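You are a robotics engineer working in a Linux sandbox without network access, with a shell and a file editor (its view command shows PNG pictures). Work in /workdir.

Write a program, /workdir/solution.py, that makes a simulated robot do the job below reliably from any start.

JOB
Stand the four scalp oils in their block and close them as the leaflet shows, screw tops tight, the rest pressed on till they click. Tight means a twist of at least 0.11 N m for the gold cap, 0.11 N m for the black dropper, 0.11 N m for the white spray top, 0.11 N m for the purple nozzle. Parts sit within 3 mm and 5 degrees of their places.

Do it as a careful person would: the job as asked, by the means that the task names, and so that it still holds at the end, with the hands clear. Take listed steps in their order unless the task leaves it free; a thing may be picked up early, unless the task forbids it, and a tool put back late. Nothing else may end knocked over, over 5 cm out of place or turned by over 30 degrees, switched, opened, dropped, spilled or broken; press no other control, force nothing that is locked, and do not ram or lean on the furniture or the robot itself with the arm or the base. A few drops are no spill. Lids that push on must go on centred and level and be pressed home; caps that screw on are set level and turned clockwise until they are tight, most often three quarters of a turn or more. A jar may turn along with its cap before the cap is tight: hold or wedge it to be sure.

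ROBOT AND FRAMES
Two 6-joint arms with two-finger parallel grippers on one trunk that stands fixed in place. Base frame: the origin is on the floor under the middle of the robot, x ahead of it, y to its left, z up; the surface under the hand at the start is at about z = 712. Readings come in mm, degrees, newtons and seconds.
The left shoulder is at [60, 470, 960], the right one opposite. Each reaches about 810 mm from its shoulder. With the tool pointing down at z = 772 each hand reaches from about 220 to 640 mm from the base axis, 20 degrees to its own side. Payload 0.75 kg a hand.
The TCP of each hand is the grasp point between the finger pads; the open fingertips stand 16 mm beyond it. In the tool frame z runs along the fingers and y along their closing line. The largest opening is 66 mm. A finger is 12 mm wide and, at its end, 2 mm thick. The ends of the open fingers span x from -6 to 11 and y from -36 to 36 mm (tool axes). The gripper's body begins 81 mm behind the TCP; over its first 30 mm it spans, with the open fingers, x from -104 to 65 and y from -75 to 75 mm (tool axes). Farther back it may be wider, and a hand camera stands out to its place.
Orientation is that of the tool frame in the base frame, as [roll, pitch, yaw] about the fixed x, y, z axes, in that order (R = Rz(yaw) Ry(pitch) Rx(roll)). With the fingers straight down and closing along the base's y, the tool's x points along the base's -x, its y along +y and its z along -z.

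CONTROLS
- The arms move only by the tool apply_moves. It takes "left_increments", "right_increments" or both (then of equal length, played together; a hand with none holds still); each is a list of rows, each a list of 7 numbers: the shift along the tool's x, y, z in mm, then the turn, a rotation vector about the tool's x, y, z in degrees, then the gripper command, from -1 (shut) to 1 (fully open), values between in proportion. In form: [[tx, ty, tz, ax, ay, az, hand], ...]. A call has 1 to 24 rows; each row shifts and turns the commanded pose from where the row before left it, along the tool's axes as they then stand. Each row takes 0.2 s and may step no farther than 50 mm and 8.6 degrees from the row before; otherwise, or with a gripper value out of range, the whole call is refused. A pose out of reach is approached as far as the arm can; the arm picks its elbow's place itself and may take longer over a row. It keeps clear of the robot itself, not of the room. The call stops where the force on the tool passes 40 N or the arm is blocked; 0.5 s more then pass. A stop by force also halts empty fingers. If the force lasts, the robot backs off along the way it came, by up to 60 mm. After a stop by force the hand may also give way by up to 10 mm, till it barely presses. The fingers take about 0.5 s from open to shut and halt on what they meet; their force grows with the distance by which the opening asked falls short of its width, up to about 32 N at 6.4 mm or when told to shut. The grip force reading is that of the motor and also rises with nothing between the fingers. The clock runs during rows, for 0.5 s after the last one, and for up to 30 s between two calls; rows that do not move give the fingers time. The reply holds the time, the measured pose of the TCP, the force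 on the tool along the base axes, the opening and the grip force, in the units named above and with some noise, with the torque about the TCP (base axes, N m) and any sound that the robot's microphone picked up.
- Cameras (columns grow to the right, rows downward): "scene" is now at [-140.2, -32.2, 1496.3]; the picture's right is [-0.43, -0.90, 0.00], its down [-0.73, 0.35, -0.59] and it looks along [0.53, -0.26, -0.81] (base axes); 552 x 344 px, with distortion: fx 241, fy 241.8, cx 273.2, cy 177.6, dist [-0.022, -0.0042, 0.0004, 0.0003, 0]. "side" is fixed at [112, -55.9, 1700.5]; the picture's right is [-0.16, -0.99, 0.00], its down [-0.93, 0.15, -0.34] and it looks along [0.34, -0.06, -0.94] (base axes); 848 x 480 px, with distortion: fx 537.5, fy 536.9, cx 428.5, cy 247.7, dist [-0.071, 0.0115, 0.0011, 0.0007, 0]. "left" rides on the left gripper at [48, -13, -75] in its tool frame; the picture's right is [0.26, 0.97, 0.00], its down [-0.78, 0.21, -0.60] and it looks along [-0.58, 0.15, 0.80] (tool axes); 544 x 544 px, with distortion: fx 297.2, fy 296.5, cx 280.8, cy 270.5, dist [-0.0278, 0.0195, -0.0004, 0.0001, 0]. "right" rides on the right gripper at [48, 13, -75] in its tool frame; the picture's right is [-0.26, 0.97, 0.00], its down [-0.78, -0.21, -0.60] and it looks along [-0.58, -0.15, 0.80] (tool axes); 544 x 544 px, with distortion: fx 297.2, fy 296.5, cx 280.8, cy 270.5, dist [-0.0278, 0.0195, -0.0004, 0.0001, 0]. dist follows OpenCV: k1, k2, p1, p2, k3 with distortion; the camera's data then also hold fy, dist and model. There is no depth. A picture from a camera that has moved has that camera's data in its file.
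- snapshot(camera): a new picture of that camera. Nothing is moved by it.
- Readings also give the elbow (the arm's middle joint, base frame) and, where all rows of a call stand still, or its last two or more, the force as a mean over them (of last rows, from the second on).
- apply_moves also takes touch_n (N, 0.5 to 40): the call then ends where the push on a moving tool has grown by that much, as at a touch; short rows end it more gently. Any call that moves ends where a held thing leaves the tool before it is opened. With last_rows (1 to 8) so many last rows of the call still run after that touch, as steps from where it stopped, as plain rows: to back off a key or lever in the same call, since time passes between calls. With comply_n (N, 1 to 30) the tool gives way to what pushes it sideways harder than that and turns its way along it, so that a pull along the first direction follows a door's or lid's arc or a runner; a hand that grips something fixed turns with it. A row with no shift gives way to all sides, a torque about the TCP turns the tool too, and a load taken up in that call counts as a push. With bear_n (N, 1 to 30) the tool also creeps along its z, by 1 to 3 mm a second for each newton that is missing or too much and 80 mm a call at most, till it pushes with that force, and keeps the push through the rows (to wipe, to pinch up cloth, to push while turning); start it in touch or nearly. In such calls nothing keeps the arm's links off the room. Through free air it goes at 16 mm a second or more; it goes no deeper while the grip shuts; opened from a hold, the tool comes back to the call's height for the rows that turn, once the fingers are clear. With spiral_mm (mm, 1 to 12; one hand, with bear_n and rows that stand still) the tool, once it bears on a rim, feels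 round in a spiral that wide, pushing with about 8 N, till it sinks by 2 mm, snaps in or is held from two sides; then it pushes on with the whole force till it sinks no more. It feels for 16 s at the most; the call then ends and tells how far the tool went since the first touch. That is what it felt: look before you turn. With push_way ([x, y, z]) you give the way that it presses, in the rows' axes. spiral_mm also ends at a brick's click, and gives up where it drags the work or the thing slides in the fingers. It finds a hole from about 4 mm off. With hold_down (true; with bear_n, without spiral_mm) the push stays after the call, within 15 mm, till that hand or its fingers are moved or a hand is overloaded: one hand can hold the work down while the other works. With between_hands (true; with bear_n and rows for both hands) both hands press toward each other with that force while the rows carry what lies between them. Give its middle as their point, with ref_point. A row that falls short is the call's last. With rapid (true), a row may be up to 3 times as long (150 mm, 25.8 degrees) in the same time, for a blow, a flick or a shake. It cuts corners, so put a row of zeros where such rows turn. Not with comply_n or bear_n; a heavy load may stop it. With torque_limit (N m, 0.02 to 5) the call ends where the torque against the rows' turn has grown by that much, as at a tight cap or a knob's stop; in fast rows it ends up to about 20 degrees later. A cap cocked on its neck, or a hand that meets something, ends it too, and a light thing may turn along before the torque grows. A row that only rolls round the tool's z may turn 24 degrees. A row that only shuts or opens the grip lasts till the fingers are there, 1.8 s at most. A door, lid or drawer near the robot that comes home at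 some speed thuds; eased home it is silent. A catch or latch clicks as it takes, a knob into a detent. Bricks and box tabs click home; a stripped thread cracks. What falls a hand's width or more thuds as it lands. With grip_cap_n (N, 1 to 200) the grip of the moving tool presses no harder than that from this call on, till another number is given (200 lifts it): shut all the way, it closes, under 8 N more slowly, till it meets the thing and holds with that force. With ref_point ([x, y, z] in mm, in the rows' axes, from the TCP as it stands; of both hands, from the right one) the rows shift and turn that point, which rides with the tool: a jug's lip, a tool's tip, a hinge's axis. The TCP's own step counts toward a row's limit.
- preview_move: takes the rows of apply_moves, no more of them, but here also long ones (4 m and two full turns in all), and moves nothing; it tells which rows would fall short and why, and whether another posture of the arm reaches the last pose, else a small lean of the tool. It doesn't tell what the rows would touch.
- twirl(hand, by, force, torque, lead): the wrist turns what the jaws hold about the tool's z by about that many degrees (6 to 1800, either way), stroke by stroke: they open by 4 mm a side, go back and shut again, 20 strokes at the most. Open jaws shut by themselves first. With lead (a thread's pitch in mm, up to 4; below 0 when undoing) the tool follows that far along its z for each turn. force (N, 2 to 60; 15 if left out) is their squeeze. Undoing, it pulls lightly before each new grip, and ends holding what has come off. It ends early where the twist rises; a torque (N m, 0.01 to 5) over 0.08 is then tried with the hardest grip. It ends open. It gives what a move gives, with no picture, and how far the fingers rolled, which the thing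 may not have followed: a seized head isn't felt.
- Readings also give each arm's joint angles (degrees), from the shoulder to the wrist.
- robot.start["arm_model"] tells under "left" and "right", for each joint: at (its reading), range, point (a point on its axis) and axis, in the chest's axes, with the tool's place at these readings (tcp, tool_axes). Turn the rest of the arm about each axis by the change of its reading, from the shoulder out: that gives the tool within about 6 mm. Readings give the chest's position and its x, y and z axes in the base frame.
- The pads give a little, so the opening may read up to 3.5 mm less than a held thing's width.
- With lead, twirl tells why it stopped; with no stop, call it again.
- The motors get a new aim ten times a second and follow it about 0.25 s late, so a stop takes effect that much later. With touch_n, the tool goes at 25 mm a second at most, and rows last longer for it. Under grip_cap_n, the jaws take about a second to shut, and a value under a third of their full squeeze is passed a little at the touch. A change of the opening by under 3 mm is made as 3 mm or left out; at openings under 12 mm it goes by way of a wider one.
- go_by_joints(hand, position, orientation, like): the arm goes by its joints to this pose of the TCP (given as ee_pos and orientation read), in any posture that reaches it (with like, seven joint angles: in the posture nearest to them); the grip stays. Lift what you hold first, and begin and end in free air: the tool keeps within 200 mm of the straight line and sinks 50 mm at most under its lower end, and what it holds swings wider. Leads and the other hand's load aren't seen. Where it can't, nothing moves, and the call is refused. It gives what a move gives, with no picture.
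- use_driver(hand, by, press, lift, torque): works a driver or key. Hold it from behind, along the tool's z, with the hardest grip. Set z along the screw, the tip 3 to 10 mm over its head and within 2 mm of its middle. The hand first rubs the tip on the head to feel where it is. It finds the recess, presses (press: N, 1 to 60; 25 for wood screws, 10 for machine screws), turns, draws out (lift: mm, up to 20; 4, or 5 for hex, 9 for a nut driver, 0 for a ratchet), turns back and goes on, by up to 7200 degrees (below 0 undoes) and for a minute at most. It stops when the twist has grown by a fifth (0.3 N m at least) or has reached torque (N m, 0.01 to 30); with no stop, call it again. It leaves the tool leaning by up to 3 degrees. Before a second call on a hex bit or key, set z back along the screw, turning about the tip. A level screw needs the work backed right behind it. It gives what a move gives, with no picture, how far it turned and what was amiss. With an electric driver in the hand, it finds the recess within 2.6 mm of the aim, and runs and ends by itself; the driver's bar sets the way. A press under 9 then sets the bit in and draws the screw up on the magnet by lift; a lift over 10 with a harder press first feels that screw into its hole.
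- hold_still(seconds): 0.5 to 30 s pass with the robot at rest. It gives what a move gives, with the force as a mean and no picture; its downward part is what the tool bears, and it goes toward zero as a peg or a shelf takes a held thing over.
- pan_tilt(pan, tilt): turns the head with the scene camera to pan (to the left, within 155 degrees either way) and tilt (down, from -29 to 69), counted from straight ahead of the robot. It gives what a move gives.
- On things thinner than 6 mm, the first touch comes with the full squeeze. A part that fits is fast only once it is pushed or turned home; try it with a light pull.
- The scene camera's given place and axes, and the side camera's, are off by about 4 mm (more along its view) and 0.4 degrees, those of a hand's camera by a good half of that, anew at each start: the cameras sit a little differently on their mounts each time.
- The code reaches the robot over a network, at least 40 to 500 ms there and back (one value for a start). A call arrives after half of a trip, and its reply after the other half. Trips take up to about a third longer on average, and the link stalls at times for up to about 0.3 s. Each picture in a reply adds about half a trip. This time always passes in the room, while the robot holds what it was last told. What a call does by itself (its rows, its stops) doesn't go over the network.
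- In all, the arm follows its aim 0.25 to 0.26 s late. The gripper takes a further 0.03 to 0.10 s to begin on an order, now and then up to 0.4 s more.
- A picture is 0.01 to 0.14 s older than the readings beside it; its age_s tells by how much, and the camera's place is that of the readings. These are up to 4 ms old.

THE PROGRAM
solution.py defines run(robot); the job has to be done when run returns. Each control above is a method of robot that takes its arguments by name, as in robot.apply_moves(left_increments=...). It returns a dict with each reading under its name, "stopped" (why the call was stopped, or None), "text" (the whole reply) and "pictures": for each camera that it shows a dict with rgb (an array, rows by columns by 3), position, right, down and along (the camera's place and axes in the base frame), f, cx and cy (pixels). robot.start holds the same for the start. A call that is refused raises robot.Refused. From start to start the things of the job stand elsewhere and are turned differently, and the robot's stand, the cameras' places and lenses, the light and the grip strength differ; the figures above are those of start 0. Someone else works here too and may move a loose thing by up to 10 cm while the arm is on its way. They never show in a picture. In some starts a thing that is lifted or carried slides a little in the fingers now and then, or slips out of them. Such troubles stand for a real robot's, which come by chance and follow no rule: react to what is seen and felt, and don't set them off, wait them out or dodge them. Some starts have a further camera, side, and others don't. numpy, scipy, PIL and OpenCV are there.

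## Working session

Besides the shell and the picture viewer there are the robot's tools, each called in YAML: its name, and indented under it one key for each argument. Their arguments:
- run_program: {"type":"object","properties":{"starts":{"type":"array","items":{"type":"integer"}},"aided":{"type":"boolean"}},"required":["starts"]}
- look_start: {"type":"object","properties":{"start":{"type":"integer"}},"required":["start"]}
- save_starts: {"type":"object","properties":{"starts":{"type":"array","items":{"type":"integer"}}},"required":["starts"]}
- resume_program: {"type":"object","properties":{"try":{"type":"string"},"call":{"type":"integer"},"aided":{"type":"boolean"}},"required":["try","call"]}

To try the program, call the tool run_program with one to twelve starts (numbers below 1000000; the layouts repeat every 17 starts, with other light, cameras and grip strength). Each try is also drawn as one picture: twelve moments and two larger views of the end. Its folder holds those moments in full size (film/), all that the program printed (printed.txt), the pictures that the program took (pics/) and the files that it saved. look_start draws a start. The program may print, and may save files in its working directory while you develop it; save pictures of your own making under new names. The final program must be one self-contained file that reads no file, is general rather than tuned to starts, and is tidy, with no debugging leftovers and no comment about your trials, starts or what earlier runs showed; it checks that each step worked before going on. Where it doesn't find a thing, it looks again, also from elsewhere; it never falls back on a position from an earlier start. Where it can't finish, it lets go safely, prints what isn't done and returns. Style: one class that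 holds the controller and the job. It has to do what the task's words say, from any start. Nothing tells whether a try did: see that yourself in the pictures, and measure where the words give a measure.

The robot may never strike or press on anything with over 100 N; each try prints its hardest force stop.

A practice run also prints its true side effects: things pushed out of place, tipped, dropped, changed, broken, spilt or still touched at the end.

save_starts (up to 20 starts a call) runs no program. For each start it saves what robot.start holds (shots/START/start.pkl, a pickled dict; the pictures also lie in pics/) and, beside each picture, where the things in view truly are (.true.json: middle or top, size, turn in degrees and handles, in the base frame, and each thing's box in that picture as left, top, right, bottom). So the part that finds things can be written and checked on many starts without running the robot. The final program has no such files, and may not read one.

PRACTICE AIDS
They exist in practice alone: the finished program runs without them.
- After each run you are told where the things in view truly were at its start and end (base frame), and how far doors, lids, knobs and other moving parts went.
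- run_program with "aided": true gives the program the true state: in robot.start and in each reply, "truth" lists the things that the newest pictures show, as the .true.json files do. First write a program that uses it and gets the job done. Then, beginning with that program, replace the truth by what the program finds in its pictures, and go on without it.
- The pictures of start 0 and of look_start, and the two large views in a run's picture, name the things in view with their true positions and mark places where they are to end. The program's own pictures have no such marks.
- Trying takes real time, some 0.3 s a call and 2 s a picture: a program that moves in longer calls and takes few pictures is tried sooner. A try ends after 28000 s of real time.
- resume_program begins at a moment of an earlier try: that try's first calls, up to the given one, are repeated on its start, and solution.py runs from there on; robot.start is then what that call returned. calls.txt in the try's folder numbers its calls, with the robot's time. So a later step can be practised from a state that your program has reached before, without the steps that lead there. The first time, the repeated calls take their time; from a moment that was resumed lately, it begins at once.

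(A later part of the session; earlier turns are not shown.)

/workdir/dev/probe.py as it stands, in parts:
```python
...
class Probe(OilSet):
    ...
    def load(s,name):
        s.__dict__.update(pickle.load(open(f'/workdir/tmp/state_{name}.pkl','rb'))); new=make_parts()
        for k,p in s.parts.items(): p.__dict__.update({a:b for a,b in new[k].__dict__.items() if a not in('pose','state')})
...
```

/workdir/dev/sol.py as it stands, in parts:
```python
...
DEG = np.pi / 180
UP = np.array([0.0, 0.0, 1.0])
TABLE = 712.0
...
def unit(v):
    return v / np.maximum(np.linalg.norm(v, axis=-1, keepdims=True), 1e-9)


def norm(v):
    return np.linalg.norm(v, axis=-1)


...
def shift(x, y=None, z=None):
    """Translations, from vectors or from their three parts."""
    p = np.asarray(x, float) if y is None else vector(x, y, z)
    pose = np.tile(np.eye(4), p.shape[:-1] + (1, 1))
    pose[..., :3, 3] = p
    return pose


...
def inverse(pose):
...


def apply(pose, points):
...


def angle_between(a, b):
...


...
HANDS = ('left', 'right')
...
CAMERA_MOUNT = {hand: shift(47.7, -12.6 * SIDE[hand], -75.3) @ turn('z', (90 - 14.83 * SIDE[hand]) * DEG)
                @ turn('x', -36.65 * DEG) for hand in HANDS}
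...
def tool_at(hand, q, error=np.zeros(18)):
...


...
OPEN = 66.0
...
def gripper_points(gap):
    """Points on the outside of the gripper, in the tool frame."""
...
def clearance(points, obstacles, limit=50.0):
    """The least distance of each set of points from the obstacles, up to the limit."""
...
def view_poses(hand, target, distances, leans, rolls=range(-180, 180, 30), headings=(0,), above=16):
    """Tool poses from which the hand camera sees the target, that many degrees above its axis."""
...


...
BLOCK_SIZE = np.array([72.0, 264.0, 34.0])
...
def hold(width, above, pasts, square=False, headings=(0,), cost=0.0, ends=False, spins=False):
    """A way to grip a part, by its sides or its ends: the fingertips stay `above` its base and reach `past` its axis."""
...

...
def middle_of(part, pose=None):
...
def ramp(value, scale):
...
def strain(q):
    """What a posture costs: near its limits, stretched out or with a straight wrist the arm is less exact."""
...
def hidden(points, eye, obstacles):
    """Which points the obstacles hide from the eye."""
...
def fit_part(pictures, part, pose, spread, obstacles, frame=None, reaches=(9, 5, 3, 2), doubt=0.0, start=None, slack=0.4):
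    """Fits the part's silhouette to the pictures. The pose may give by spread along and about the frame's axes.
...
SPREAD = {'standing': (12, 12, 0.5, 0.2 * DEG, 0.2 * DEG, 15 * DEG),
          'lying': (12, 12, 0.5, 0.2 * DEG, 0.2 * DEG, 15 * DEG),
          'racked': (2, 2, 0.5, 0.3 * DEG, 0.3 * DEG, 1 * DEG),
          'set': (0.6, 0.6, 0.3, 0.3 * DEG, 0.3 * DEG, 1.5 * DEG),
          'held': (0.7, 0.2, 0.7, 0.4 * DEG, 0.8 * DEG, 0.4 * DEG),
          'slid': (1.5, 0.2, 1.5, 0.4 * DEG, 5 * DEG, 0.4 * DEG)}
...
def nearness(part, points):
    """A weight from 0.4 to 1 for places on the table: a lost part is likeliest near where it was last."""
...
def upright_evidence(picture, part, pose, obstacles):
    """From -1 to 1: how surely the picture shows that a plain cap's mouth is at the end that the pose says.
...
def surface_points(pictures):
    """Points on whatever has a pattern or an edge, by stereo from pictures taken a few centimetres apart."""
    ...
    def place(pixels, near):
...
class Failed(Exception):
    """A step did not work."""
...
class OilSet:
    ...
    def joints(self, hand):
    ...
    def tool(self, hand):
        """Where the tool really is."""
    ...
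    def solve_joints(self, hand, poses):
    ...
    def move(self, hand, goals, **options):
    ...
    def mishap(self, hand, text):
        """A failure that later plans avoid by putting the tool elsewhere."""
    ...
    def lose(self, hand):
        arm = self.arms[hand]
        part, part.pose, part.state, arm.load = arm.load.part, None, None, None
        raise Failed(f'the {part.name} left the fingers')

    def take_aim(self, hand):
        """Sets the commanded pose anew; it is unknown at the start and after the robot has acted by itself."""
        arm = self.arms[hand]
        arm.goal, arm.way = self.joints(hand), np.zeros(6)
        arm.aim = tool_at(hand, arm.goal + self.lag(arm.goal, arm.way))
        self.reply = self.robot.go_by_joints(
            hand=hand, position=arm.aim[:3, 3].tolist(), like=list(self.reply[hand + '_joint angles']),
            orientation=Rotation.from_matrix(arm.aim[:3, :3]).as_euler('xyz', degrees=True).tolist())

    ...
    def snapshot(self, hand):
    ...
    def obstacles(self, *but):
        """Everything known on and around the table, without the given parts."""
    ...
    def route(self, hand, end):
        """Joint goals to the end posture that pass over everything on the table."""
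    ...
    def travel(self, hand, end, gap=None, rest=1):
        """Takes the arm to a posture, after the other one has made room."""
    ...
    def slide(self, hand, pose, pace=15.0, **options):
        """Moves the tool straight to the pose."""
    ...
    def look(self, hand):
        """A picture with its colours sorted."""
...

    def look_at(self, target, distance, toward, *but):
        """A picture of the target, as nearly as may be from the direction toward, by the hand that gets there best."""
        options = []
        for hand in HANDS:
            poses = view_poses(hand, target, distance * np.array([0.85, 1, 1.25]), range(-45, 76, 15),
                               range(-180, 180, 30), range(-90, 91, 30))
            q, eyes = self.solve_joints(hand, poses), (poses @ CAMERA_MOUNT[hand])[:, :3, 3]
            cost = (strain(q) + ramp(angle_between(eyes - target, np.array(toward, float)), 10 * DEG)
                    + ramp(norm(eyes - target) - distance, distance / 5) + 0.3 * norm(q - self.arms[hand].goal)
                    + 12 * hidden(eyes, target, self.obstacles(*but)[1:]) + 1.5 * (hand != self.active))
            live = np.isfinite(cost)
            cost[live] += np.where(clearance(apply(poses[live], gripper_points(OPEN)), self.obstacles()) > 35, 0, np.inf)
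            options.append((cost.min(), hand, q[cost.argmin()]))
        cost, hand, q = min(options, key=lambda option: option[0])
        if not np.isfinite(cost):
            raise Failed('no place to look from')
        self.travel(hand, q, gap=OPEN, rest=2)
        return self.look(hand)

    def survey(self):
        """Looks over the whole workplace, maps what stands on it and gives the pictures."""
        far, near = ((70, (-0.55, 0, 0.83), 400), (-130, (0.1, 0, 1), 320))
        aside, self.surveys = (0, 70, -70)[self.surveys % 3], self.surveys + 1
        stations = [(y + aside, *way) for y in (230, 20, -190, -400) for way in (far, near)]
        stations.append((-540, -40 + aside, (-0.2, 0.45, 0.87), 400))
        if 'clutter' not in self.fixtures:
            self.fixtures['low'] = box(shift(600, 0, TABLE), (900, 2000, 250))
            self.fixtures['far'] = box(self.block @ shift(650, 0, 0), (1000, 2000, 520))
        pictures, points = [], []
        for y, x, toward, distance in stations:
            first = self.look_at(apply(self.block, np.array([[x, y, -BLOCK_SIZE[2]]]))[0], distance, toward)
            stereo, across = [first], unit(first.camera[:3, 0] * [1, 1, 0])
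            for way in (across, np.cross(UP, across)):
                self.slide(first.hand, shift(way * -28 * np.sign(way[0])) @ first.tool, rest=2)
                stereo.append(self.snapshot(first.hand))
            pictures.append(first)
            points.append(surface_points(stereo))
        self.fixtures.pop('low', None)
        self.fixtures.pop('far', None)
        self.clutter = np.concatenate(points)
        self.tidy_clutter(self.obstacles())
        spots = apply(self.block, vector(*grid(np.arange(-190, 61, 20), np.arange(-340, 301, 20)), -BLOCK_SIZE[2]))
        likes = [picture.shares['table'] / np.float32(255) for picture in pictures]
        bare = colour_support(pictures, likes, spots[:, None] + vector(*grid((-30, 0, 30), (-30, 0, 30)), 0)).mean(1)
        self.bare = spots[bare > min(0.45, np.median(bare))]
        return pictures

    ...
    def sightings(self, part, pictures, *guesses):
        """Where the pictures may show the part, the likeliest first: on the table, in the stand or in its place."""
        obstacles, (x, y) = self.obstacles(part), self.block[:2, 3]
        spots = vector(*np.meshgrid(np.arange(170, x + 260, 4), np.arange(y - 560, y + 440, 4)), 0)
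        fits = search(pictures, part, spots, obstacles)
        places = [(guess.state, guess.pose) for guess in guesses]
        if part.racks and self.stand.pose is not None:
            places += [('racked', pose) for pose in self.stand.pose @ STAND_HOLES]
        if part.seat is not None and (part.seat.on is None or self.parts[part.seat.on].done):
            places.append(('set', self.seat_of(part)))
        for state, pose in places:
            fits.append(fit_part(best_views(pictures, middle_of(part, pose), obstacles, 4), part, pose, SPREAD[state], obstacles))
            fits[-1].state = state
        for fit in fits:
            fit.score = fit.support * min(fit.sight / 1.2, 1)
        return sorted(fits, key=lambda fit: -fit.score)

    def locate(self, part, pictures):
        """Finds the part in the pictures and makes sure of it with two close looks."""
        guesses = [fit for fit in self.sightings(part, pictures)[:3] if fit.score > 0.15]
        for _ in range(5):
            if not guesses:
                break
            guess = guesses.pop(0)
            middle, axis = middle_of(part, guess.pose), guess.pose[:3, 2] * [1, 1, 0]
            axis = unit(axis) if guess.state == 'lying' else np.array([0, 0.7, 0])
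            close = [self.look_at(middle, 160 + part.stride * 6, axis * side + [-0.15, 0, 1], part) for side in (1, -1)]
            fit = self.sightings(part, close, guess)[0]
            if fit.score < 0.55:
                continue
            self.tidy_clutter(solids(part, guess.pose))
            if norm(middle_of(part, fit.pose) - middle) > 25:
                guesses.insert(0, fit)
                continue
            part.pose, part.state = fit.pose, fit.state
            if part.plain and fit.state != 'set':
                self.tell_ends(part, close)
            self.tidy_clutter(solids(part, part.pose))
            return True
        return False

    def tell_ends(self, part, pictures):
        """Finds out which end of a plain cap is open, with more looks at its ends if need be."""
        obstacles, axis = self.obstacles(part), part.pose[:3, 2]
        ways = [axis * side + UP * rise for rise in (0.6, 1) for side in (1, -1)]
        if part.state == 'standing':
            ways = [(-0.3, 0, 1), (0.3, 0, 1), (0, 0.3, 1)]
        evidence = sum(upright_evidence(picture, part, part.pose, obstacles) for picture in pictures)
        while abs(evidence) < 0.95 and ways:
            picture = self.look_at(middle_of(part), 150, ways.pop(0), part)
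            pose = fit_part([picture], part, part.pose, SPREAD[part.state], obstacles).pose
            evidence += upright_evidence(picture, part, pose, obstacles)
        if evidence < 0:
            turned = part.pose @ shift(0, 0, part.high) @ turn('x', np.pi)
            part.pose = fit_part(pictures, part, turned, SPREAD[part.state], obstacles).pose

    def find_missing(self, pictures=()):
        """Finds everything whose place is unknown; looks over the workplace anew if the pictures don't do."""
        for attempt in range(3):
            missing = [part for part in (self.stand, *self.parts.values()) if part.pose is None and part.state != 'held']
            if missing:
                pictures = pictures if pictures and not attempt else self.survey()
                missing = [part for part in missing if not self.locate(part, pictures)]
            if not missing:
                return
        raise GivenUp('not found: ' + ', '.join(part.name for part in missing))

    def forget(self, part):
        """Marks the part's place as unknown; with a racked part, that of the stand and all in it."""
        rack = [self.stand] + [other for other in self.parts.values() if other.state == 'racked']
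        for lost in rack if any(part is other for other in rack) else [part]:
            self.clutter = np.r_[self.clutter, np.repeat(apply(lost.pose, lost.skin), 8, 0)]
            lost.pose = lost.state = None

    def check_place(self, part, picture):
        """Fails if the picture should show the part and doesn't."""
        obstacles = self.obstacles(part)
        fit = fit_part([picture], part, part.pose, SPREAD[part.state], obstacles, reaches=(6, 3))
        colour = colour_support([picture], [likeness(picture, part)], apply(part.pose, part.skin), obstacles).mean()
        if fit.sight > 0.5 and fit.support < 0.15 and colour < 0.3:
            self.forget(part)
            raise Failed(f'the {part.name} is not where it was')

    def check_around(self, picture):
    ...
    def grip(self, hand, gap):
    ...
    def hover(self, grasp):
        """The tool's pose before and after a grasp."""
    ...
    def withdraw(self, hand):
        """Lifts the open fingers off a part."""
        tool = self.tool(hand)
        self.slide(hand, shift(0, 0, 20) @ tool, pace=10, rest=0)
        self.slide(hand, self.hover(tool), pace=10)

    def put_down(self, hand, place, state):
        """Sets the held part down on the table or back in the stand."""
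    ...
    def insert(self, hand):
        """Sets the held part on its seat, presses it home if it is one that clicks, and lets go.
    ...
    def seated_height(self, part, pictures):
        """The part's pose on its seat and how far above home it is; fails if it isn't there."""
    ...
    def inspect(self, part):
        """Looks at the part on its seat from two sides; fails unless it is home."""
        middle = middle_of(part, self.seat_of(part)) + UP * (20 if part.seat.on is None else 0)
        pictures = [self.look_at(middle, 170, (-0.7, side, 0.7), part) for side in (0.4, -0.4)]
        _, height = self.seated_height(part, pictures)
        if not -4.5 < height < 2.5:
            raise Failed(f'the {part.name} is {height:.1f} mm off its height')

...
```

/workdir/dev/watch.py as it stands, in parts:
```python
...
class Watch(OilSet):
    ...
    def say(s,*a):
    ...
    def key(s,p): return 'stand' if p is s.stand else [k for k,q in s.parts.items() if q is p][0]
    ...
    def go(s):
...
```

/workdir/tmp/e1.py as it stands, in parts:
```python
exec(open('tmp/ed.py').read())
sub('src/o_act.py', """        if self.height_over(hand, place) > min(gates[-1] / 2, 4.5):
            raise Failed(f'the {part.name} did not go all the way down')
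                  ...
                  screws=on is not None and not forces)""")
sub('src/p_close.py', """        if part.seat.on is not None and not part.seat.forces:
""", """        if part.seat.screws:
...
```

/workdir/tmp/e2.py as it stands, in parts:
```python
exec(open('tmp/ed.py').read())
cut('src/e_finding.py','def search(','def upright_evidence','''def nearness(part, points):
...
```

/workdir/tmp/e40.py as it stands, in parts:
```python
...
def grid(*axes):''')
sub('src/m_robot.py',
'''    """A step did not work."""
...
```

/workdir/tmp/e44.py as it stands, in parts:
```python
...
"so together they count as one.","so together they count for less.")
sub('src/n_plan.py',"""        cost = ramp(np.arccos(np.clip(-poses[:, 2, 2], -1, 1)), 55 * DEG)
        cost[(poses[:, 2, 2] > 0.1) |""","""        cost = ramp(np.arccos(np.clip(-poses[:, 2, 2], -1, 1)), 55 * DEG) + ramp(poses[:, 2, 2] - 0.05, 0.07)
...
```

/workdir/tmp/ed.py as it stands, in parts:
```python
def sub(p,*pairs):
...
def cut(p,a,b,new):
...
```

```bash
cd /workdir; cat > tmp/e3.py <<'EOF'
exec(open('tmp/ed.py').read())
cut('src/n_plan.py','    def look_at(','    def survey(','''    def looks(self, target, distance, directions, *but):
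        """Pictures of the target, as nearly as may be from each direction in turn, by the hand that gets there best."""
        for toward in directions:
            options = []
            for hand in HANDS:
                poses = view_poses(hand, target, distance * np.array([0.85, 1, 1.25]), range(-45, 76, 15),
                                   range(-180, 180, 30), range(-90, 91, 30))
                q, eyes = self.solve_joints(hand, poses), (poses @ CAMERA_MOUNT[hand])[:, :3, 3]
                cost = (strain(q) + ramp(angle_between(eyes - target, np.array(toward, float)), 10 * DEG)
                        + ramp(norm(eyes - target) - distance, distance / 5) + 0.3 * norm(q - self.arms[hand].goal)
                        + 12 * hidden(eyes, target, self.obstacles(*but)[1:]) + 1.5 * (hand != self.active))
                live = np.isfinite(cost)
                room = clearance(apply(poses[live], gripper_points(OPEN)), self.obstacles())
                cost[live] += np.where(room > 35, 0, np.inf)
                options.append((cost.min(), hand, q[cost.argmin()]))
            cost, hand, q = min(options, key=lambda option: option[0])
            if np.isfinite(cost):
                self.travel(hand, q, gap=OPEN, rest=2)
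                yield self.look(hand)

''')
sub('src/n_plan.py','''            first = self.look_at(apply(self.block, np.array([[x, y, -BLOCK_SIZE[2]]]))[0], distance, toward)
            stereo, across = [first], unit(first.camera[:3, 0] * [1, 1, 0])
            for way in (across, np.cross(UP, across)):
                self.slide(first.hand, shift(way * -28 * np.sign(way[0])) @ first.tool, rest=2)
                stereo.append(self.snapshot(first.hand))
            pictures.append(first)
            points.append(surface_points(stereo))
''','''            for first in self.looks(apply(self.block, np.array([[x, y, -BLOCK_SIZE[2]]]))[0], distance, [toward]):
                stereo, across = [first], unit(first.camera[:3, 0] * [1, 1, 0])
                for way in (across, np.cross(UP, across)):
                    self.slide(first.hand, shift(way * -28 * np.sign(way[0])) @ first.tool, rest=2)
                    stereo.append(self.snapshot(first.hand))
                pictures.append(first)
                points.append(surface_points(stereo))
''','''            fit.score = fit.support * min(fit.sight / 1.2, 1)
        return sorted(fits, key=lambda fit: -fit.score)
''','''            fit.score = fit.support * min(fit.sight / 1.2, 1)
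        return sorted(fits, key=lambda fit: -fit.score * nearness(part, middle_of(part, fit.pose)))
''','''        guesses = [fit for fit in self.sightings(part, pictures)[:3] if fit.score > 0.15]
''','''        if part.last is not None:
            pictures = [*pictures, *self.looks(part.last, 280, ((-0.4, 0, 1), (0.2, 0.4, 1), (0.2, -0.4, 1)))]
        guesses = [fit for fit in self.sightings(part, pictures)[:3] if fit.score > 0.15]
''','''            close = [self.look_at(middle, 160 + part.stride * 6, axis * side + [-0.15, 0, 1], part) for side in (1, -1)]
''','''            close = list(self.looks(middle, 160 + part.stride * 6, np.array([axis, -axis]) + [-0.15, 0, 1], part))
            if not close:
                continue
''','''        evidence = sum(upright_evidence(picture, part, part.pose, obstacles) for picture in pictures)
        while abs(evidence) < 0.95 and ways:
            picture = self.look_at(middle_of(part), 150, ways.pop(0), part)
            pose = fit_part([picture], part, part.pose, SPREAD[part.state], obstacles).pose
            evidence += upright_evidence(picture, part, pose, obstacles)
''','''        evidence = sum(upright_evidence(picture, part, part.pose, obstacles) for picture in pictures)
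        more = self.looks(middle_of(part), 150, ways, part)
        while abs(evidence) < 0.95 and (picture := next(more, None)):
            pose = fit_part([picture], part, part.pose, SPREAD[part.state], obstacles).pose
            evidence += upright_evidence(picture, part, pose, obstacles)
''','''    def find_missing(self, pictures=()):
        """Finds everything whose place is unknown; looks over the workplace anew if the pictures don't do."""
        for attempt in range(3):
            missing = [part for part in (self.stand, *self.parts.values()) if part.pose is None and part.state != 'held']
            if missing:
                pictures = pictures if pictures and not attempt else self.survey()
''','''    def find_missing(self):
        """Finds everything whose place is unknown, looking over the workplace up to three times."""
        for _ in range(3):
            missing = [part for part in (self.stand, *self.parts.values()) if part.pose is None and part.state != 'held']
            if missing:
                pictures = self.survey()
''','''            lost.pose = lost.state = None
''','''            lost.last, lost.pose, lost.state = middle_of(lost), None, None
''')
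sub('src/m_robot.py','''        part, part.pose, part.state, arm.load = arm.load.part, None, None, None
''','''        part, part.pose, part.state, arm.load = arm.load.part, None, None, None
        part.last = np.r_[self.tool(hand)[:2, 3], TABLE]
''')
sub('src/p_close.py','''        pictures = [self.look_at(middle, 170, (-0.7, side, 0.7), part) for side in (0.4, -0.4)]
        _, height = self.seated_height(part, pictures)
''','''        _, height = self.seated_height(part, list(self.looks(middle, 170, ((-0.7, 0.4, 0.7), (-0.7, -0.4, 0.7)), part)))
''','''        self.slide(hand, self.hover(tool), pace=10)
        if not self.clicked:
''','''        self.let_go(hand, part.holds[0].width + 12)
        if not self.clicked:
''')
sub('src/o_act.py','''                raise Failed(f'the {part.name} is not where it was')
''','''                raise self.mishap(pictures[-1].hand, f'the {part.name} is not where it was')
''','''        arm.goal, arm.way = self.joints(hand), np.zeros(6)
        self.move(hand, [arm.goal], rest=0)
        self.grip(hand, load.hold.width + 12)
        self.withdraw(hand)
''','''        self.let_go(hand, load.hold.width + 12)

    def let_go(self, hand, gap):
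        """Eases the push, opens the fingers and lifts them away."""
        arm = self.arms[hand]
        arm.goal, arm.way = self.joints(hand), np.zeros(6)
        self.move(hand, [arm.goal], rest=0)
        self.grip(hand, gap)
        self.withdraw(hand)
''')
EOF
python3 tmp/e3.py; python3 dev/build.py; python3 --version; grep -n "look_at(" dev/sol.py dev/watch.py
cat >> dev/watch.py <<'EOF'
class Dropper(Watch):
    """practice only: lets chosen parts fall on the way, to try the recovery"""
    def __init__(s,robot,keys,count):
        super().__init__(robot); s.rng=np.random.default_rng(int(abs(robot.start['left_ee_pos'][0]*977+robot.start['right_ee_pos'][1]*131+robot.start['head pan, tilt'][0]*7919 if 'head pan, tilt' in robot.start else time.time()*1000))%2**31)
        s.todrop=list(s.rng.choice(keys,count,replace=False)); s.say('to drop',s.todrop)
    def bring(s,h,place,rise):
        arm=s.arms[h]; load=arm.load; k=s.key(load.part)
        if k in s.todrop and s.stage!='safe':
            s.todrop.remove(k); g=s.route(h,s.solve_joints(h,shift(0,0,rise)@place@inverse(load.pose)))
            P=tool_at(h,g,arm.error); B=apply(inverse(s.block),P[:,:3,3]); ok=[i for i in range(1,min(len(g)-3,15)) if abs(B[i+2,0])>70 or abs(B[i+2,1])>170]
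            if ok:
                i=s.rng.choice(ok); arm.load=None; s.move(h,g[:i],rest=0); s.move(h,g[i:i+2],gap=load.hold.width+10,rest=2); arm.load=load; s.say('DROP',k,s.tool(h)[:3,3].round()); s.lose(h)
        super().bring(h,place,rise)
EOF
cat > tmp/drop.py <<'EOF'
import sys; sys.path.insert(0,'/workdir/dev')
from watch import *
def run(robot): Dropper(robot,['plug','gold','dropper','spray','cover','nozzle','tip','brown','green'],4).go()
EOF
cp tmp/drop.py solution.py; sed -i 's/plan \\|FAILED/DROP\\|plan \\|FAILED/' dev/brief.sh
```

```text
Python 3.13.15
```

run_program:
  starts: [74,75,76,77,78,79,80,81]
  aided: true

```text
start 74: the program ran to its end; ended at 711 s after 370 calls; force stops 0; side effects: oils roll on the floor; picture: runs/035_start74/film.png
truly, at the start (base frame, mm): brown square bottle middle [322.0, 32.0, 752.0], turned -76.0 degrees; blue square bottle middle [537.0, 281.0, 752.0], turned -164.0 degrees; green square bottle middle [363.0, 275.0, 760.0], turned -98.0 degrees; pink square bottle middle [350.0, 193.0, 762.0], turned -15.0 degrees; roller ball plug middle [504.0, -145.0, 795.0], turned -10.0 degrees; gold cap middle [367.0, -58.0, 724.0], turned -25.0 degrees; black dropper middle [494.0, -199.0, 787.0], turned -10.0 degrees; white spray top middle [484.0, -253.0, 776.0], turned -10.0 degrees; clear spray cover middle [405.0, -311.0, 724.0], turned -111.0 degrees; purple nozzle middle [631.0, -88.0, 723.0], turned -116.0 degrees; red tip cap middle [384.0, 106.0, 719.0], turned -109.0 degrees; dropper stand middle [494.0, -199.0, 752.0], turned -100.0 degrees; brass leg middle [346.0, -450.0, 765.0], turned 0.0 degrees; marble bottle block middle [496.0, 40.0, 729.0], turned -90.0 degrees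; brass leg middle [346.0, -500.0, 765.0], turned 0.0 degrees; brass leg middle [346.0, -550.0, 765.0], turned 0.0 degrees
truly, at the end (base frame, mm): brown square bottle middle [12.0, 310.0, 13.0], turned -6.0 degrees; blue square bottle middle [537.0, 281.0, 752.0], turned -164.0 degrees; green square bottle middle [363.0, 275.0, 760.0], turned -98.0 degrees; pink square bottle middle [350.0, 193.0, 762.0], turned -15.0 degrees; roller ball plug middle [504.0, -145.0, 795.0], turned -10.0 degrees; gold cap middle [367.0, -58.0, 724.0], turned -25.0 degrees; black dropper middle [494.0, -199.0, 787.0], turned -10.0 degrees; white spray top middle [484.0, -253.0, 776.0], turned -10.0 degrees; clear spray cover middle [405.0, -311.0, 724.0], turned -111.0 degrees; purple nozzle middle [631.0, -88.0, 723.0], turned -116.0 degrees; red tip cap middle [384.0, 106.0, 719.0], turned -109.0 degrees; brass leg middle [346.0, -500.0, 765.0], turned 0.0 degrees; brass leg middle [346.0, -450.0, 765.0], turned 0.0 degrees; brass leg middle [346.0, -550.0, 765.0], turned 0.0 degrees; brass leg middle [346.0, -600.0, 765.0], turned 0.0 degrees; leg block middle [346.0, -525.0, 722.0], turned -90.0 degrees
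391 s: the brown bottle left the fingers
Stopped: not found: brown bottle
Not done: brown bottle, blue bottle, green bottle, pink bottle, roller ball plug, gold cap, black dropper, white spray top, clear spray cover, purple nozzle, red tip cap
calls 370 pics 162 sim 710.9 real 447 cpu 92

start 75: the program ran to its end; ended at 1553 s after 1036 calls; force stops 0; side effects: none; picture: runs/035_start75/film.png
truly, at the start (base frame, mm): brown square bottle middle [369.0, 146.0, 752.0], turned -36.0 degrees; blue square bottle middle [418.0, 417.0, 752.0], turned -104.0 degrees; green square bottle middle [606.0, 77.0, 760.0], turned 32.0 degrees; pink square bottle middle [365.0, 303.0, 762.0], turned -36.0 degrees; roller ball plug middle [416.0, -48.0, 795.0], turned -7.0 degrees; gold cap middle [541.0, 48.0, 724.0], turned 103.0 degrees; black dropper middle [410.0, -103.0, 787.0], turned -7.0 degrees; white spray top middle [403.0, -158.0, 776.0], turned -7.0 degrees; clear spray cover middle [504.0, -33.0, 724.0], turned -7.0 degrees; purple nozzle middle [247.0, -28.0, 723.0], turned 153.0 degrees; red tip cap middle [275.0, -124.0, 719.0], turned -71.0 degrees; dropper stand middle [410.0, -103.0, 752.0], turned -97.0 degrees; marble bottle block middle [446.0, 140.0, 729.0], turned -90.0 degrees; brass leg middle [296.0, -350.0, 765.0], turned 0.0 degrees; brass leg middle [296.0, -400.0, 765.0], turned 0.0 degrees; brass leg middle [296.0, -450.0, 765.0], turned 0.0 degrees
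truly, at the end (base frame, mm): brown square bottle middle [446.0, 236.0, 760.0], turned -1.0 degrees; blue square bottle middle [447.0, 174.0, 760.0], turned -90.0 degrees; green square bottle middle [446.0, 110.0, 768.0], turned -1.0 degrees; pink square bottle middle [446.0, 44.0, 770.0], turned -91.0 degrees; roller ball plug middle [446.0, 236.0, 803.0], turned -11.0 degrees; gold cap middle [446.0, 236.0, 803.0], turned 170.0 degrees; black dropper middle [447.0, 174.0, 782.0], turned -115.0 degrees; white spray top middle [446.0, 110.0, 787.0], turned -107.0 degrees; clear spray cover middle [446.0, 110.0, 832.0], turned -11.0 degrees; purple nozzle middle [446.0, 44.0, 831.0], turned 81.0 degrees; red tip cap middle [446.0, 44.0, 850.0], turned 100.0 degrees; brass leg middle [296.0, -500.0, 765.0], turned 0.0 degrees; brass leg middle [296.0, -450.0, 765.0], turned 0.0 degrees; brass leg middle [296.0, -400.0, 765.0], turned 0.0 degrees; brass leg middle [296.0, -350.0, 765.0], turned 0.0 degrees; leg block middle [296.0, -425.0, 722.0], turned -90.0 degrees
360 s: the gold cap left the fingers
1245 s: the purple nozzle left the fingers
All four oils stand closed in their block.
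calls 1036 pics 270 sim 1552.8 real 959 cpu 133

start 76: the program ran to its end; ended at 1507 s after 973 calls; force stops 0; side effects: none; picture: runs/035_start76/film.png
truly, at the start (base frame, mm): brown square bottle middle [412.0, 317.0, 752.0], turned -52.0 degrees; blue square bottle middle [355.0, 238.0, 752.0], turned -47.0 degrees; green square bottle middle [593.0, 131.0, 760.0], turned 26.0 degrees; pink square bottle middle [527.0, 303.0, 762.0], turned 35.0 degrees; roller ball plug middle [504.0, -107.0, 795.0], turned 2.0 degrees; gold cap middle [388.0, -327.0, 724.0], turned 17.0 degrees; black dropper middle [506.0, -162.0, 787.0], turned 2.0 degrees; white spray top middle [508.0, -217.0, 776.0], turned 2.0 degrees; clear spray cover middle [402.0, -243.0, 724.0], turned -43.0 degrees; purple nozzle middle [378.0, -129.0, 723.0], turned 67.0 degrees; red tip cap middle [340.0, -31.0, 719.0], turned 80.0 degrees; marble bottle block middle [446.0, 90.0, 729.0], turned -90.0 degrees; dropper stand middle [506.0, -162.0, 752.0], turned -88.0 degrees; brass leg middle [296.0, -400.0, 765.0], turned 0.0 degrees; leaflet middle [744.0, 107.0, 845.0], turned -91.0 degrees
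truly, at the end (base frame, mm): brown square bottle middle [446.0, 186.0, 760.0], turned -93.0 degrees; blue square bottle middle [446.0, 124.0, 760.0], turned -92.0 degrees; green square bottle middle [446.0, 60.0, 768.0], turned 0.0 degrees; pink square bottle middle [446.0, -6.0, 770.0], turned 0.0 degrees; roller ball plug middle [446.0, 186.0, 803.0], turned 76.0 degrees; gold cap middle [446.0, 186.0, 803.0], turned -43.0 degrees; black dropper middle [446.0, 124.0, 782.0], turned -112.0 degrees; white spray top middle [446.0, 60.0, 787.0], turned 174.0 degrees; clear spray cover middle [446.0, 60.0, 832.0], turned 37.0 degrees; purple nozzle middle [489.0, -152.0, 731.0], turned -163.0 degrees; red tip cap middle [340.0, -31.0, 719.0], turned 80.0 degrees; brass leg middle [296.0, -500.0, 765.0], turned 0.0 degrees; brass leg middle [296.0, -450.0, 765.0], turned 0.0 degrees; brass leg middle [296.0, -550.0, 765.0], turned 0.0 degrees; brass leg middle [296.0, -400.0, 765.0], turned 0.0 degrees; leg block middle [296.0, -475.0, 722.0], turned -90.0 degrees
597 s: the gold cap is not where it was
723 s: the gold cap left the fingers
1377 s: the purple nozzle left the fingers
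1471 s: no way was found to move the purple nozzle
1476 s: no way was found to move the purple nozzle
1481 s: no way was found to move the purple nozzle
1486 s: no way was found to move the purple nozzle
1490 s: no way was found to move the purple nozzle
1495 s: no way was found to move the purple nozzle
1499 s: no way was found to move the purple nozzle
Stopped: a step failed too often
Not done: purple nozzle, red tip cap
calls 973 pics 281 sim 1507.1 real 912 cpu 153

start 77: the program ran to its end; ended at 1638 s after 893 calls; force stops 0; side effects: none; picture: runs/035_start77/film.png
truly, at the start (base frame, mm): brown square bottle middle [339.0, 178.0, 752.0], turned -4.0 degrees; blue square bottle middle [401.0, 491.0, 752.0], turned 129.0 degrees; green square bottle middle [241.0, 181.0, 760.0], turned 70.0 degrees; pink square bottle middle [339.0, 261.0, 762.0], turned 8.0 degrees; roller ball plug middle [509.0, -11.0, 795.0], turned -7.0 degrees; gold cap middle [552.0, 197.0, 724.0], turned -137.0 degrees; black dropper middle [502.0, -65.0, 787.0], turned -7.0 degrees; white spray top middle [495.0, -120.0, 776.0], turned -7.0 degrees; clear spray cover middle [522.0, 87.0, 724.0], turned -99.0 degrees; purple nozzle middle [235.0, 108.0, 723.0], turned -79.0 degrees; red tip cap middle [595.0, -178.0, 719.0], turned 17.0 degrees; dropper stand middle [502.0, -65.0, 752.0], turned -97.0 degrees; brass leg middle [296.0, -300.0, 765.0], turned 0.0 degrees; marble bottle block middle [446.0, 190.0, 729.0], turned -90.0 degrees; brass leg middle [296.0, -350.0, 765.0], turned 0.0 degrees; brass leg middle [296.0, -400.0, 765.0], turned 0.0 degrees
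truly, at the end (base frame, mm): brown square bottle middle [446.0, 286.0, 760.0], turned -2.0 degrees; blue square bottle middle [446.0, 224.0, 760.0], turned 88.0 degrees; green square bottle middle [446.0, 161.0, 768.0], turned 90.0 degrees; pink square bottle middle [447.0, 94.0, 770.0], turned 90.0 degrees; roller ball plug middle [446.0, 286.0, 803.0], turned -29.0 degrees; gold cap middle [446.0, 286.0, 803.0], turned -62.0 degrees; black dropper middle [446.0, 224.0, 782.0], turned -87.0 degrees; white spray top middle [734.0, -202.0, 724.0], turned 93.0 degrees; clear spray cover middle [589.0, 13.0, 724.0], turned -118.0 degrees; purple nozzle middle [235.0, 108.0, 723.0], turned -79.0 degrees; red tip cap middle [595.0, -178.0, 719.0], turned 17.0 degrees; brass leg middle [296.0, -450.0, 765.0], turned 0.0 degrees; brass leg middle [296.0, -400.0, 765.0], turned 0.0 degrees; brass leg middle [296.0, -350.0, 765.0], turned 0.0 degrees; copper spoon middle [296.0, -592.0, 720.0], turned 90.0 degrees; brass leg middle [296.0, -300.0, 765.0], turned 0.0 degrees
393 s: the clear spray cover left the fingers
1158 s: the white spray top left the fingers
Stopped: not found: white spray top
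Not done: white spray top, clear spray cover, purple nozzle, red tip cap
calls 893 pics 301 sim 1637.8 real 942 cpu 147

start 78: the program ran to its end; ended at 893 s after 537 calls; force stops 0; side effects: none; picture: runs/035_start78/film.png
truly, at the start (base frame, mm): brown square bottle middle [237.0, 14.0, 752.0], turned -114.0 degrees; blue square bottle middle [504.0, 350.0, 752.0], turned -113.0 degrees; green square bottle middle [449.0, 444.0, 760.0], turned 98.0 degrees; pink square bottle middle [306.0, 324.0, 762.0], turned 42.0 degrees; roller ball plug middle [567.0, -119.0, 795.0], turned -19.0 degrees; gold cap middle [531.0, 17.0, 724.0], turned -53.0 degrees; black dropper middle [549.0, -171.0, 787.0], turned -19.0 degrees; white spray top middle [531.0, -223.0, 776.0], turned -19.0 degrees; clear spray cover middle [324.0, -274.0, 724.0], turned -29.0 degrees; purple nozzle middle [257.0, -96.0, 723.0], turned 62.0 degrees; red tip cap middle [359.0, -131.0, 719.0], turned -59.0 degrees; marble bottle block middle [446.0, 90.0, 729.0], turned -90.0 degrees; brass leg middle [296.0, -400.0, 765.0], turned 0.0 degrees; dropper stand middle [549.0, -171.0, 752.0], turned -109.0 degrees; leaflet middle [764.0, 117.0, 845.0], turned -94.0 degrees; brass leg middle [296.0, -450.0, 765.0], turned 0.0 degrees
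truly, at the end (base frame, mm): brown square bottle middle [446.0, 186.0, 760.0], turned 90.0 degrees; blue square bottle middle [504.0, 350.0, 752.0], turned -113.0 degrees; green square bottle middle [449.0, 444.0, 760.0], turned 98.0 degrees; pink square bottle middle [306.0, 324.0, 762.0], turned 42.0 degrees; roller ball plug middle [567.0, -119.0, 795.0], turned -19.0 degrees; gold cap middle [336.0, 209.0, 725.0], turned -30.0 degrees; black dropper middle [549.0, -171.0, 787.0], turned -19.0 degrees; white spray top middle [531.0, -223.0, 776.0], turned -19.0 degrees; clear spray cover middle [324.0, -274.0, 724.0], turned -29.0 degrees; purple nozzle middle [257.0, -96.0, 723.0], turned 62.0 degrees; red tip cap middle [359.0, -131.0, 719.0], turned -59.0 degrees; brass leg middle [296.0, -500.0, 765.0], turned 0.0 degrees; brass leg middle [296.0, -450.0, 765.0], turned 0.0 degrees; brass leg middle [296.0, -550.0, 765.0], turned 0.0 degrees; brass leg middle [296.0, -400.0, 765.0], turned 0.0 degrees; leg block middle [296.0, -475.0, 722.0], turned -90.0 degrees
378 s: the brown bottle left the fingers
567 s: the brown bottle is not on its place
Stopped: not found: brown bottle
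Not done: brown bottle, blue bottle, green bottle, pink bottle, roller ball plug, gold cap, black dropper, white spray top, clear spray cover, purple nozzle, red tip cap
calls 537 pics 227 sim 893.4 real 585 cpu 125

start 79: the program ran to its end; ended at 1909 s after 1237 calls; force stops 0; side effects: none; picture: runs/035_start79/film.png
truly, at the start (base frame, mm): brown square bottle middle [376.0, 182.0, 752.0], turned -112.0 degrees; blue square bottle middle [571.0, 323.0, 752.0], turned -82.0 degrees; green square bottle middle [311.0, 144.0, 760.0], turned 75.0 degrees; pink square bottle middle [395.0, 283.0, 762.0], turned -167.0 degrees; roller ball plug middle [435.0, -237.0, 795.0], turned -7.0 degrees; gold cap middle [518.0, -305.0, 724.0], turned -103.0 degrees; black dropper middle [429.0, -292.0, 787.0], turned -7.0 degrees; white spray top middle [422.0, -346.0, 776.0], turned -7.0 degrees; clear spray cover middle [523.0, -72.0, 724.0], turned 128.0 degrees; purple nozzle middle [549.0, -139.0, 723.0], turned -18.0 degrees; red tip cap middle [364.0, 56.0, 719.0], turned -67.0 degrees; dropper stand middle [429.0, -292.0, 752.0], turned -97.0 degrees; marble bottle block middle [446.0, -10.0, 729.0], turned -90.0 degrees; brass leg middle [296.0, -500.0, 765.0], turned 0.0 degrees; leaflet middle [736.0, -1.0, 845.0], turned -77.0 degrees
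truly, at the end (base frame, mm): brown square bottle middle [446.0, 86.0, 760.0], turned 177.0 degrees; blue square bottle middle [446.0, 24.0, 760.0], turned -92.0 degrees; green square bottle middle [446.0, -40.0, 768.0], turned -92.0 degrees; pink square bottle middle [446.0, -106.0, 770.0], turned -92.0 degrees; roller ball plug middle [446.0, 86.0, 803.0], turned 146.0 degrees; gold cap middle [446.0, 86.0, 803.0], turned -32.0 degrees; black dropper middle [446.0, 24.0, 782.0], turned -46.0 degrees; white spray top middle [446.0, -40.0, 787.0], turned -62.0 degrees; clear spray cover middle [446.0, -40.0, 832.0], turned 154.0 degrees; purple nozzle middle [446.0, -106.0, 831.0], turned -31.0 degrees; red tip cap middle [446.0, -106.0, 850.0], turned -150.0 degrees; brass leg middle [296.0, -500.0, 765.0], turned 0.0 degrees; brass leg middle [296.0, -550.0, 765.0], turned 0.0 degrees; brass leg middle [296.0, -600.0, 765.0], turned 0.0 degrees; brass leg middle [296.0, -650.0, 765.0], turned 0.0 degrees; leg block middle [296.0, -575.0, 722.0], turned -90.0 degrees
389 s: the brown bottle left the fingers
608 s: the green bottle left the fingers
958 s: the gold cap left the fingers
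1258 s: the black dropper left the fingers
All four oils stand closed in their block.
calls 1237 pics 352 sim 1909.2 real 1131 cpu 165

start 80: the program ran to its end; ended at 2001 s after 1131 calls; force stops 0; side effects: none; picture: runs/035_start80/film.png
truly, at the start (base frame, mm): brown square bottle middle [554.0, 313.0, 752.0], turned -77.0 degrees; blue square bottle middle [322.0, 462.0, 752.0], turned -21.0 degrees; green square bottle middle [535.0, 80.0, 760.0], turned 175.0 degrees; pink square bottle middle [467.0, 453.0, 762.0], turned -84.0 degrees; roller ball plug middle [539.0, -46.0, 795.0], turned 2.0 degrees; gold cap middle [292.0, 90.0, 724.0], turned -101.0 degrees; black dropper middle [541.0, -101.0, 787.0], turned 2.0 degrees; white spray top middle [542.0, -156.0, 776.0], turned 2.0 degrees; clear spray cover middle [246.0, -99.0, 724.0], turned -130.0 degrees; purple nozzle middle [352.0, 53.0, 723.0], turned -123.0 degrees; red tip cap middle [236.0, 74.0, 719.0], turned -134.0 degrees; dropper stand middle [541.0, -101.0, 752.0], turned -88.0 degrees; marble bottle block middle [446.0, 140.0, 729.0], turned -90.0 degrees; brass leg middle [296.0, -350.0, 765.0], turned 0.0 degrees; brass leg middle [296.0, -400.0, 765.0], turned 0.0 degrees; brass leg middle [296.0, -450.0, 765.0], turned 0.0 degrees
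truly, at the end (base frame, mm): brown square bottle middle [446.0, 236.0, 760.0], turned -90.0 degrees; blue square bottle middle [446.0, 174.0, 760.0], turned -2.0 degrees; green square bottle middle [446.0, 110.0, 768.0], turned 178.0 degrees; pink square bottle middle [446.0, 44.0, 770.0], turned 179.0 degrees; roller ball plug middle [446.0, 236.0, 803.0], turned 91.0 degrees; gold cap middle [446.0, 236.0, 803.0], turned -78.0 degrees; black dropper middle [446.0, 174.0, 782.0], turned -112.0 degrees; white spray top middle [446.0, 110.0, 787.0], turned -111.0 degrees; clear spray cover middle [446.0, 110.0, 832.0], turned -118.0 degrees; purple nozzle middle [446.0, 44.0, 831.0], turned -91.0 degrees; red tip cap middle [446.0, 44.0, 850.0], turned -24.0 degrees; brass leg middle [296.0, -500.0, 765.0], turned 0.0 degrees; brass leg middle [296.0, -450.0, 765.0], turned 0.0 degrees; brass leg middle [296.0, -400.0, 765.0], turned 0.0 degrees; brass leg middle [296.0, -350.0, 765.0], turned 0.0 degrees; leg block middle [296.0, -425.0, 722.0], turned -90.0 degrees
435 s: the brown bottle left the fingers
868 s: the roller ball plug did not click
1274 s: the white spray top left the fingers
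1808 s: the red tip cap is not where it was
All four oils stand closed in their block.
calls 1131 pics 305 sim 2001.0 real 1120 cpu 143

start 81: the program ran to its end; ended at 2022 s after 1052 calls; force stops 0; side effects: none; picture: runs/035_start81/film.png
truly, at the start (base frame, mm): brown square bottle middle [535.0, 103.0, 752.0], turned -131.0 degrees; blue square bottle middle [301.0, 85.0, 752.0], turned -147.0 degrees; green square bottle middle [461.0, 175.0, 760.0], turned -141.0 degrees; pink square bottle middle [420.0, 277.0, 762.0], turned 115.0 degrees; roller ball plug middle [500.0, -212.0, 795.0], turned 7.0 degrees; gold cap middle [297.0, -183.0, 724.0], turned 161.0 degrees; black dropper middle [507.0, -266.0, 787.0], turned 7.0 degrees; white spray top middle [514.0, -321.0, 776.0], turned 7.0 degrees; clear spray cover middle [360.0, 88.0, 724.0], turned -36.0 degrees; purple nozzle middle [413.0, -270.0, 723.0], turned 164.0 degrees; red tip cap middle [272.0, -44.0, 719.0], turned 25.0 degrees; dropper stand middle [507.0, -266.0, 752.0], turned -83.0 degrees; marble bottle block middle [446.0, -10.0, 729.0], turned -90.0 degrees; leaflet middle [712.0, -85.0, 845.0], turned -83.0 degrees; brass leg middle [296.0, -500.0, 765.0], turned 0.0 degrees
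truly, at the end (base frame, mm): brown square bottle middle [446.0, 86.0, 760.0], turned 177.0 degrees; blue square bottle middle [446.0, 24.0, 760.0], turned -92.0 degrees; green square bottle middle [446.0, -40.0, 768.0], turned 89.0 degrees; pink square bottle middle [446.0, -106.0, 770.0], turned -2.0 degrees; roller ball plug middle [446.0, 86.0, 803.0], turned 113.0 degrees; gold cap middle [446.0, 86.0, 803.0], turned -71.0 degrees; black dropper middle [446.0, 24.0, 782.0], turned -122.0 degrees; white spray top middle [446.0, -40.0, 787.0], turned 118.0 degrees; clear spray cover middle [446.0, -40.0, 832.0], turned -51.0 degrees; purple nozzle middle [446.0, -106.0, 831.0], turned 72.0 degrees; red tip cap middle [446.0, -106.0, 850.0], turned 46.0 degrees; brass leg middle [296.0, -500.0, 765.0], turned 0.0 degrees; brass leg middle [296.0, -550.0, 765.0], turned 0.0 degrees; brass leg middle [296.0, -600.0, 765.0], turned 0.0 degrees; brass leg middle [296.0, -650.0, 765.0], turned 0.0 degrees; leg block middle [296.0, -575.0, 722.0], turned -90.0 degrees
452 s: the brown bottle left the fingers
1582 s: the purple nozzle left the fingers
All four oils stand closed in their block.
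calls 1052 pics 275 sim 2022.0 real 1098 cpu 133
```

```bash
cd /workdir; for s in 74 75 76 77 78 79 80 81; do echo "## $s"; awk '/DROP/{print; f=1} f&&/located/{print; f=0}' runs/035_start$s/log.txt | cut -c1-120; done; awk '/DROP/{f=1} f' runs/035_start78/log.txt | grep -av "  off" | head -50 | cut -c1-170
```

```text
## 74
174/391 DROP brown [360.  45. 906.]
241/504 located brown None False
## 75
174/360 DROP gold [367. 305. 879.]
244/468 located gold lying err [ 1.3 -0.5  0.4] tilt 90/89 dyaw -0
825/1245 DROP nozzle [252.  14. 814.]
893/1343 located nozzle lying err [-0.2 -0.6 -0.1] tilt 110/111 dyaw -176
## 76
450/723 DROP gold [ 462. -214.  869.]
519/825 located gold lying err [-0.7 -0.4  0.1] tilt 90/89 dyaw -1
890/1377 DROP nozzle [ 435. -135.  851.]
958/1471 located nozzle lying err [ 0.   0.4 -0.2] tilt 110/111 dyaw -146
## 77
174/393 DROP cover [417.  20. 871.]
255/553 located cover lying err [-0.9 -0.4 -0.8] tilt 90/89 dyaw -1 RSS 486
646/1158 DROP spray [463. -36. 951.]
730/1323 located spray None False
## 78
191/378 DROP brown [236.  16. 908.]
260/483 located brown lying err [-1.8 -2.9  0.7] tilt 88/90 dyaw -90
## 79
191/389 DROP brown [385. 175. 908.]
259/491 located brown standing err [0.7 0.5 0.3] tilt 0/0  RSS 478
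363/608 DROP green [343. 137. 923.]
432/712 located green lying err [0.1 1.1 0.7] tilt 90/90 dyaw 180 RSS 502
605/958 DROP gold [ 499. -274.  868.]
674/1055 located gold lying err [-0.6 -0.1 -0.3] tilt 90/90 dyaw -0
806/1258 DROP dropper [ 447. -224.  917.]
875/1357 located dropper lying err [-1.2  0.1  0.6] tilt 88/87 dyaw -2
## 80
182/435 DROP brown [556. 318. 909.]
250/554 located brown standing err [-0.3  0.3 -0.2] tilt 0/0  RSS 494
704/1274 DROP spray [529. -72. 923.]
774/1394 located spray racked err [-0.6 -0.6  0.9] tilt 0/0  RSS 554
## 81
178/452 DROP brown [536.  99. 905.]
249/587 located brown standing err [-0.   0.1  0.1] tilt 0/0  RSS 486
823/1582 DROP nozzle [ 467. -283.  911.]
895/1714 located nozzle lying err [-0.8  0.  -2.5] tilt 110/97 dyaw 25
191/378 DROP brown [236.  16. 908.]
191/378 FAILED Failed('the brown bottle left the fingers') ['mount', 'mount', 'transfer', 'insert', 'insert', 'bring', 'lose']
191/378 MAKE SAFE NoneType: None
193/382 == state survey
249/457 clutter 8931 bare 381
255/469   sight brown 12 lyi [253.  53.] 0.40 4.0 | lyi [254.  52.] 0.25 4.2 | sta [240.  29.] 0.21 3.7
260/483   sight brown 2 lyi [252.  50.] 0.63 2.0 | lyi [253.  50.] 0.62 2.0 | lyi [253.  50.] 0.62 2.0
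260/483 located brown lying err [-1.8 -2.9  0.7] tilt 88/90 dyaw -90
260/483 == state brown
260/483 plan brown left lean -105 w 27 lying [356. 166. 726.] cost 9.7 1.0s
263/491   refit s0.85 v1.00 [1.3 3.  0.1] err [-0.6  0.1  0.8] tilt 88/90 dyaw -90
265/493   refit s0.76 v1.00 [-0.3  0.3  0.3] err [-0.8  0.4  1.1] tilt 88/90 dyaw -90
267/495   refit s0.66 v0.97 [ 0.1 -0.3 -0.2] err [-0.6  0.   1.1] tilt 88/90 dyaw -90
269/499 picked gap 26.5 24.9
271/502   load s0.69 [-0.2 -0.6  0.8]  err [-0.6 -0.5  0.4] tilt 89/88 dyaw 155
274/505     sink False 1.5:[-0.6 -1.1  3. ]
278/510 plan brown left lean 50 w 27 set [446. 186. 720.] cost 5.4 0.1s
281/517   refit s0.82 v1.00 [-0.9 -0.3 -0.4] err [1.1 0.7 0.1] tilt 90/90 dyaw -90
283/519   refit s0.74 v1.00 [-0.9 -1.1  0. ] err [ 0.2 -0.4  0.1] tilt 90/90 dyaw -90
285/521   refit s0.72 v0.99 [ 0.1 -0.1  0.1] err [ 0.4 -0.5  0. ] tilt 90/90 dyaw -90
288/526 picked gap 26.3 25.1
290/530   load s0.45 [ 0.2  0.3 -1.1]  err [ 0.9 -1.4  0.7] tilt 1/180 dyaw 100
292/533   load s0.49 [ 0.6 -0.  -1.2]  err [ 0.4 -1.3  0.4] tilt 1/179 dyaw 117
294/535   load s0.49 [ 0.7 -0.2 -1.6]  err [ 1.1 -0.9  0.1] tilt 1/180 dyaw 108
295/535   load s0.54 [ 0.8 -0.3 -1.9]  err [ 0.3 -0.8  0.1] tilt 2/180 dyaw 107
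295/535   seat brown [ 0.6  0.2 -0.2]
298/540   load s0.55 [ 0.9 -0.4 -1.6]  err [ 0.9 -0.4  0.4] tilt 0/178 dyaw -108
298/540   seat brown [ 0.6 -0.2 -0.4]
309/550     sink True 23.8:[ 0.2 -0.2 24.2] 21.5:[-0.3 -0.1 21.1] 18.0:[-0.6 -0.2 17.3] 12.0:[-0.4 -0.2 12. ] 6.0:[ 0.3 -0.2  5.8]
311/552     sink False 0.5:[ 0.1 -0.4  0.9] -2.0:[ 0.9 -0.9  1.2]
312/552   load s0.52 [ 1.2 -0.6 -1.2]  err [ 0.8 -0.1  0.2] tilt 0/179 dyaw -154
316/558 inserted brown
320/567   seat brown [-0.   0.2 -0.1]
320/567 FAILED Failed('the brown bottle is not on its place') ['mount', 'mount', 'inspect', 'inspect', 'seated_height', 'seated_height']
320/567 MAKE SAFE NoneType: None
322/570 == state survey
377/640 clutter 9909 bare 374
384/655   sight brown 12 set [445. 187.] 0.33 3.3 | sta [446. 188.] 0.21 3.8 | lyi [ 274. -433.] 0.06 2.0
388/664   sight brown 2 set [452. 191.] 0.27 1.6 | set [450. 185.] 0.23 1.6 | sta [454. 201.] 0.22 1.5
392/675   sight brown 2 set [449. 187.] 0.28 1.5 | sta [452. 194.] 0.23 1.5 | sta [446. 187.] 0.23 1.6
392/675 located brown None False
392/675 == state survey
448/746 clutter 8296 bare 324
455/758   sight brown 12 set [445. 188.] 0.28 3.3 | sta [447. 188.] 0.21 4.0 | lyi [ 292. -431.] 0.10 1.5
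459/768   sight brown 2 set [451. 190.] 0.28 1.5 | set [448. 188.] 0.24 1.7 | sta [454. 198.] 0.21 1.4
463/778   sight brown 2 sta [449. 186.] 0.33 1.4 | set [449. 186.] 0.30 1.5 | sta [446. 188.] 0.17 1.6
463/778 located brown None False
463/778 == state survey
519/850 clutter 8012 bare 322
526/863   sight brown 12 set [445. 186.] 0.29 3.3 | sta [445. 191.] 0.19 4.0 | lyi [468. 165.] 0.09 0.7
```

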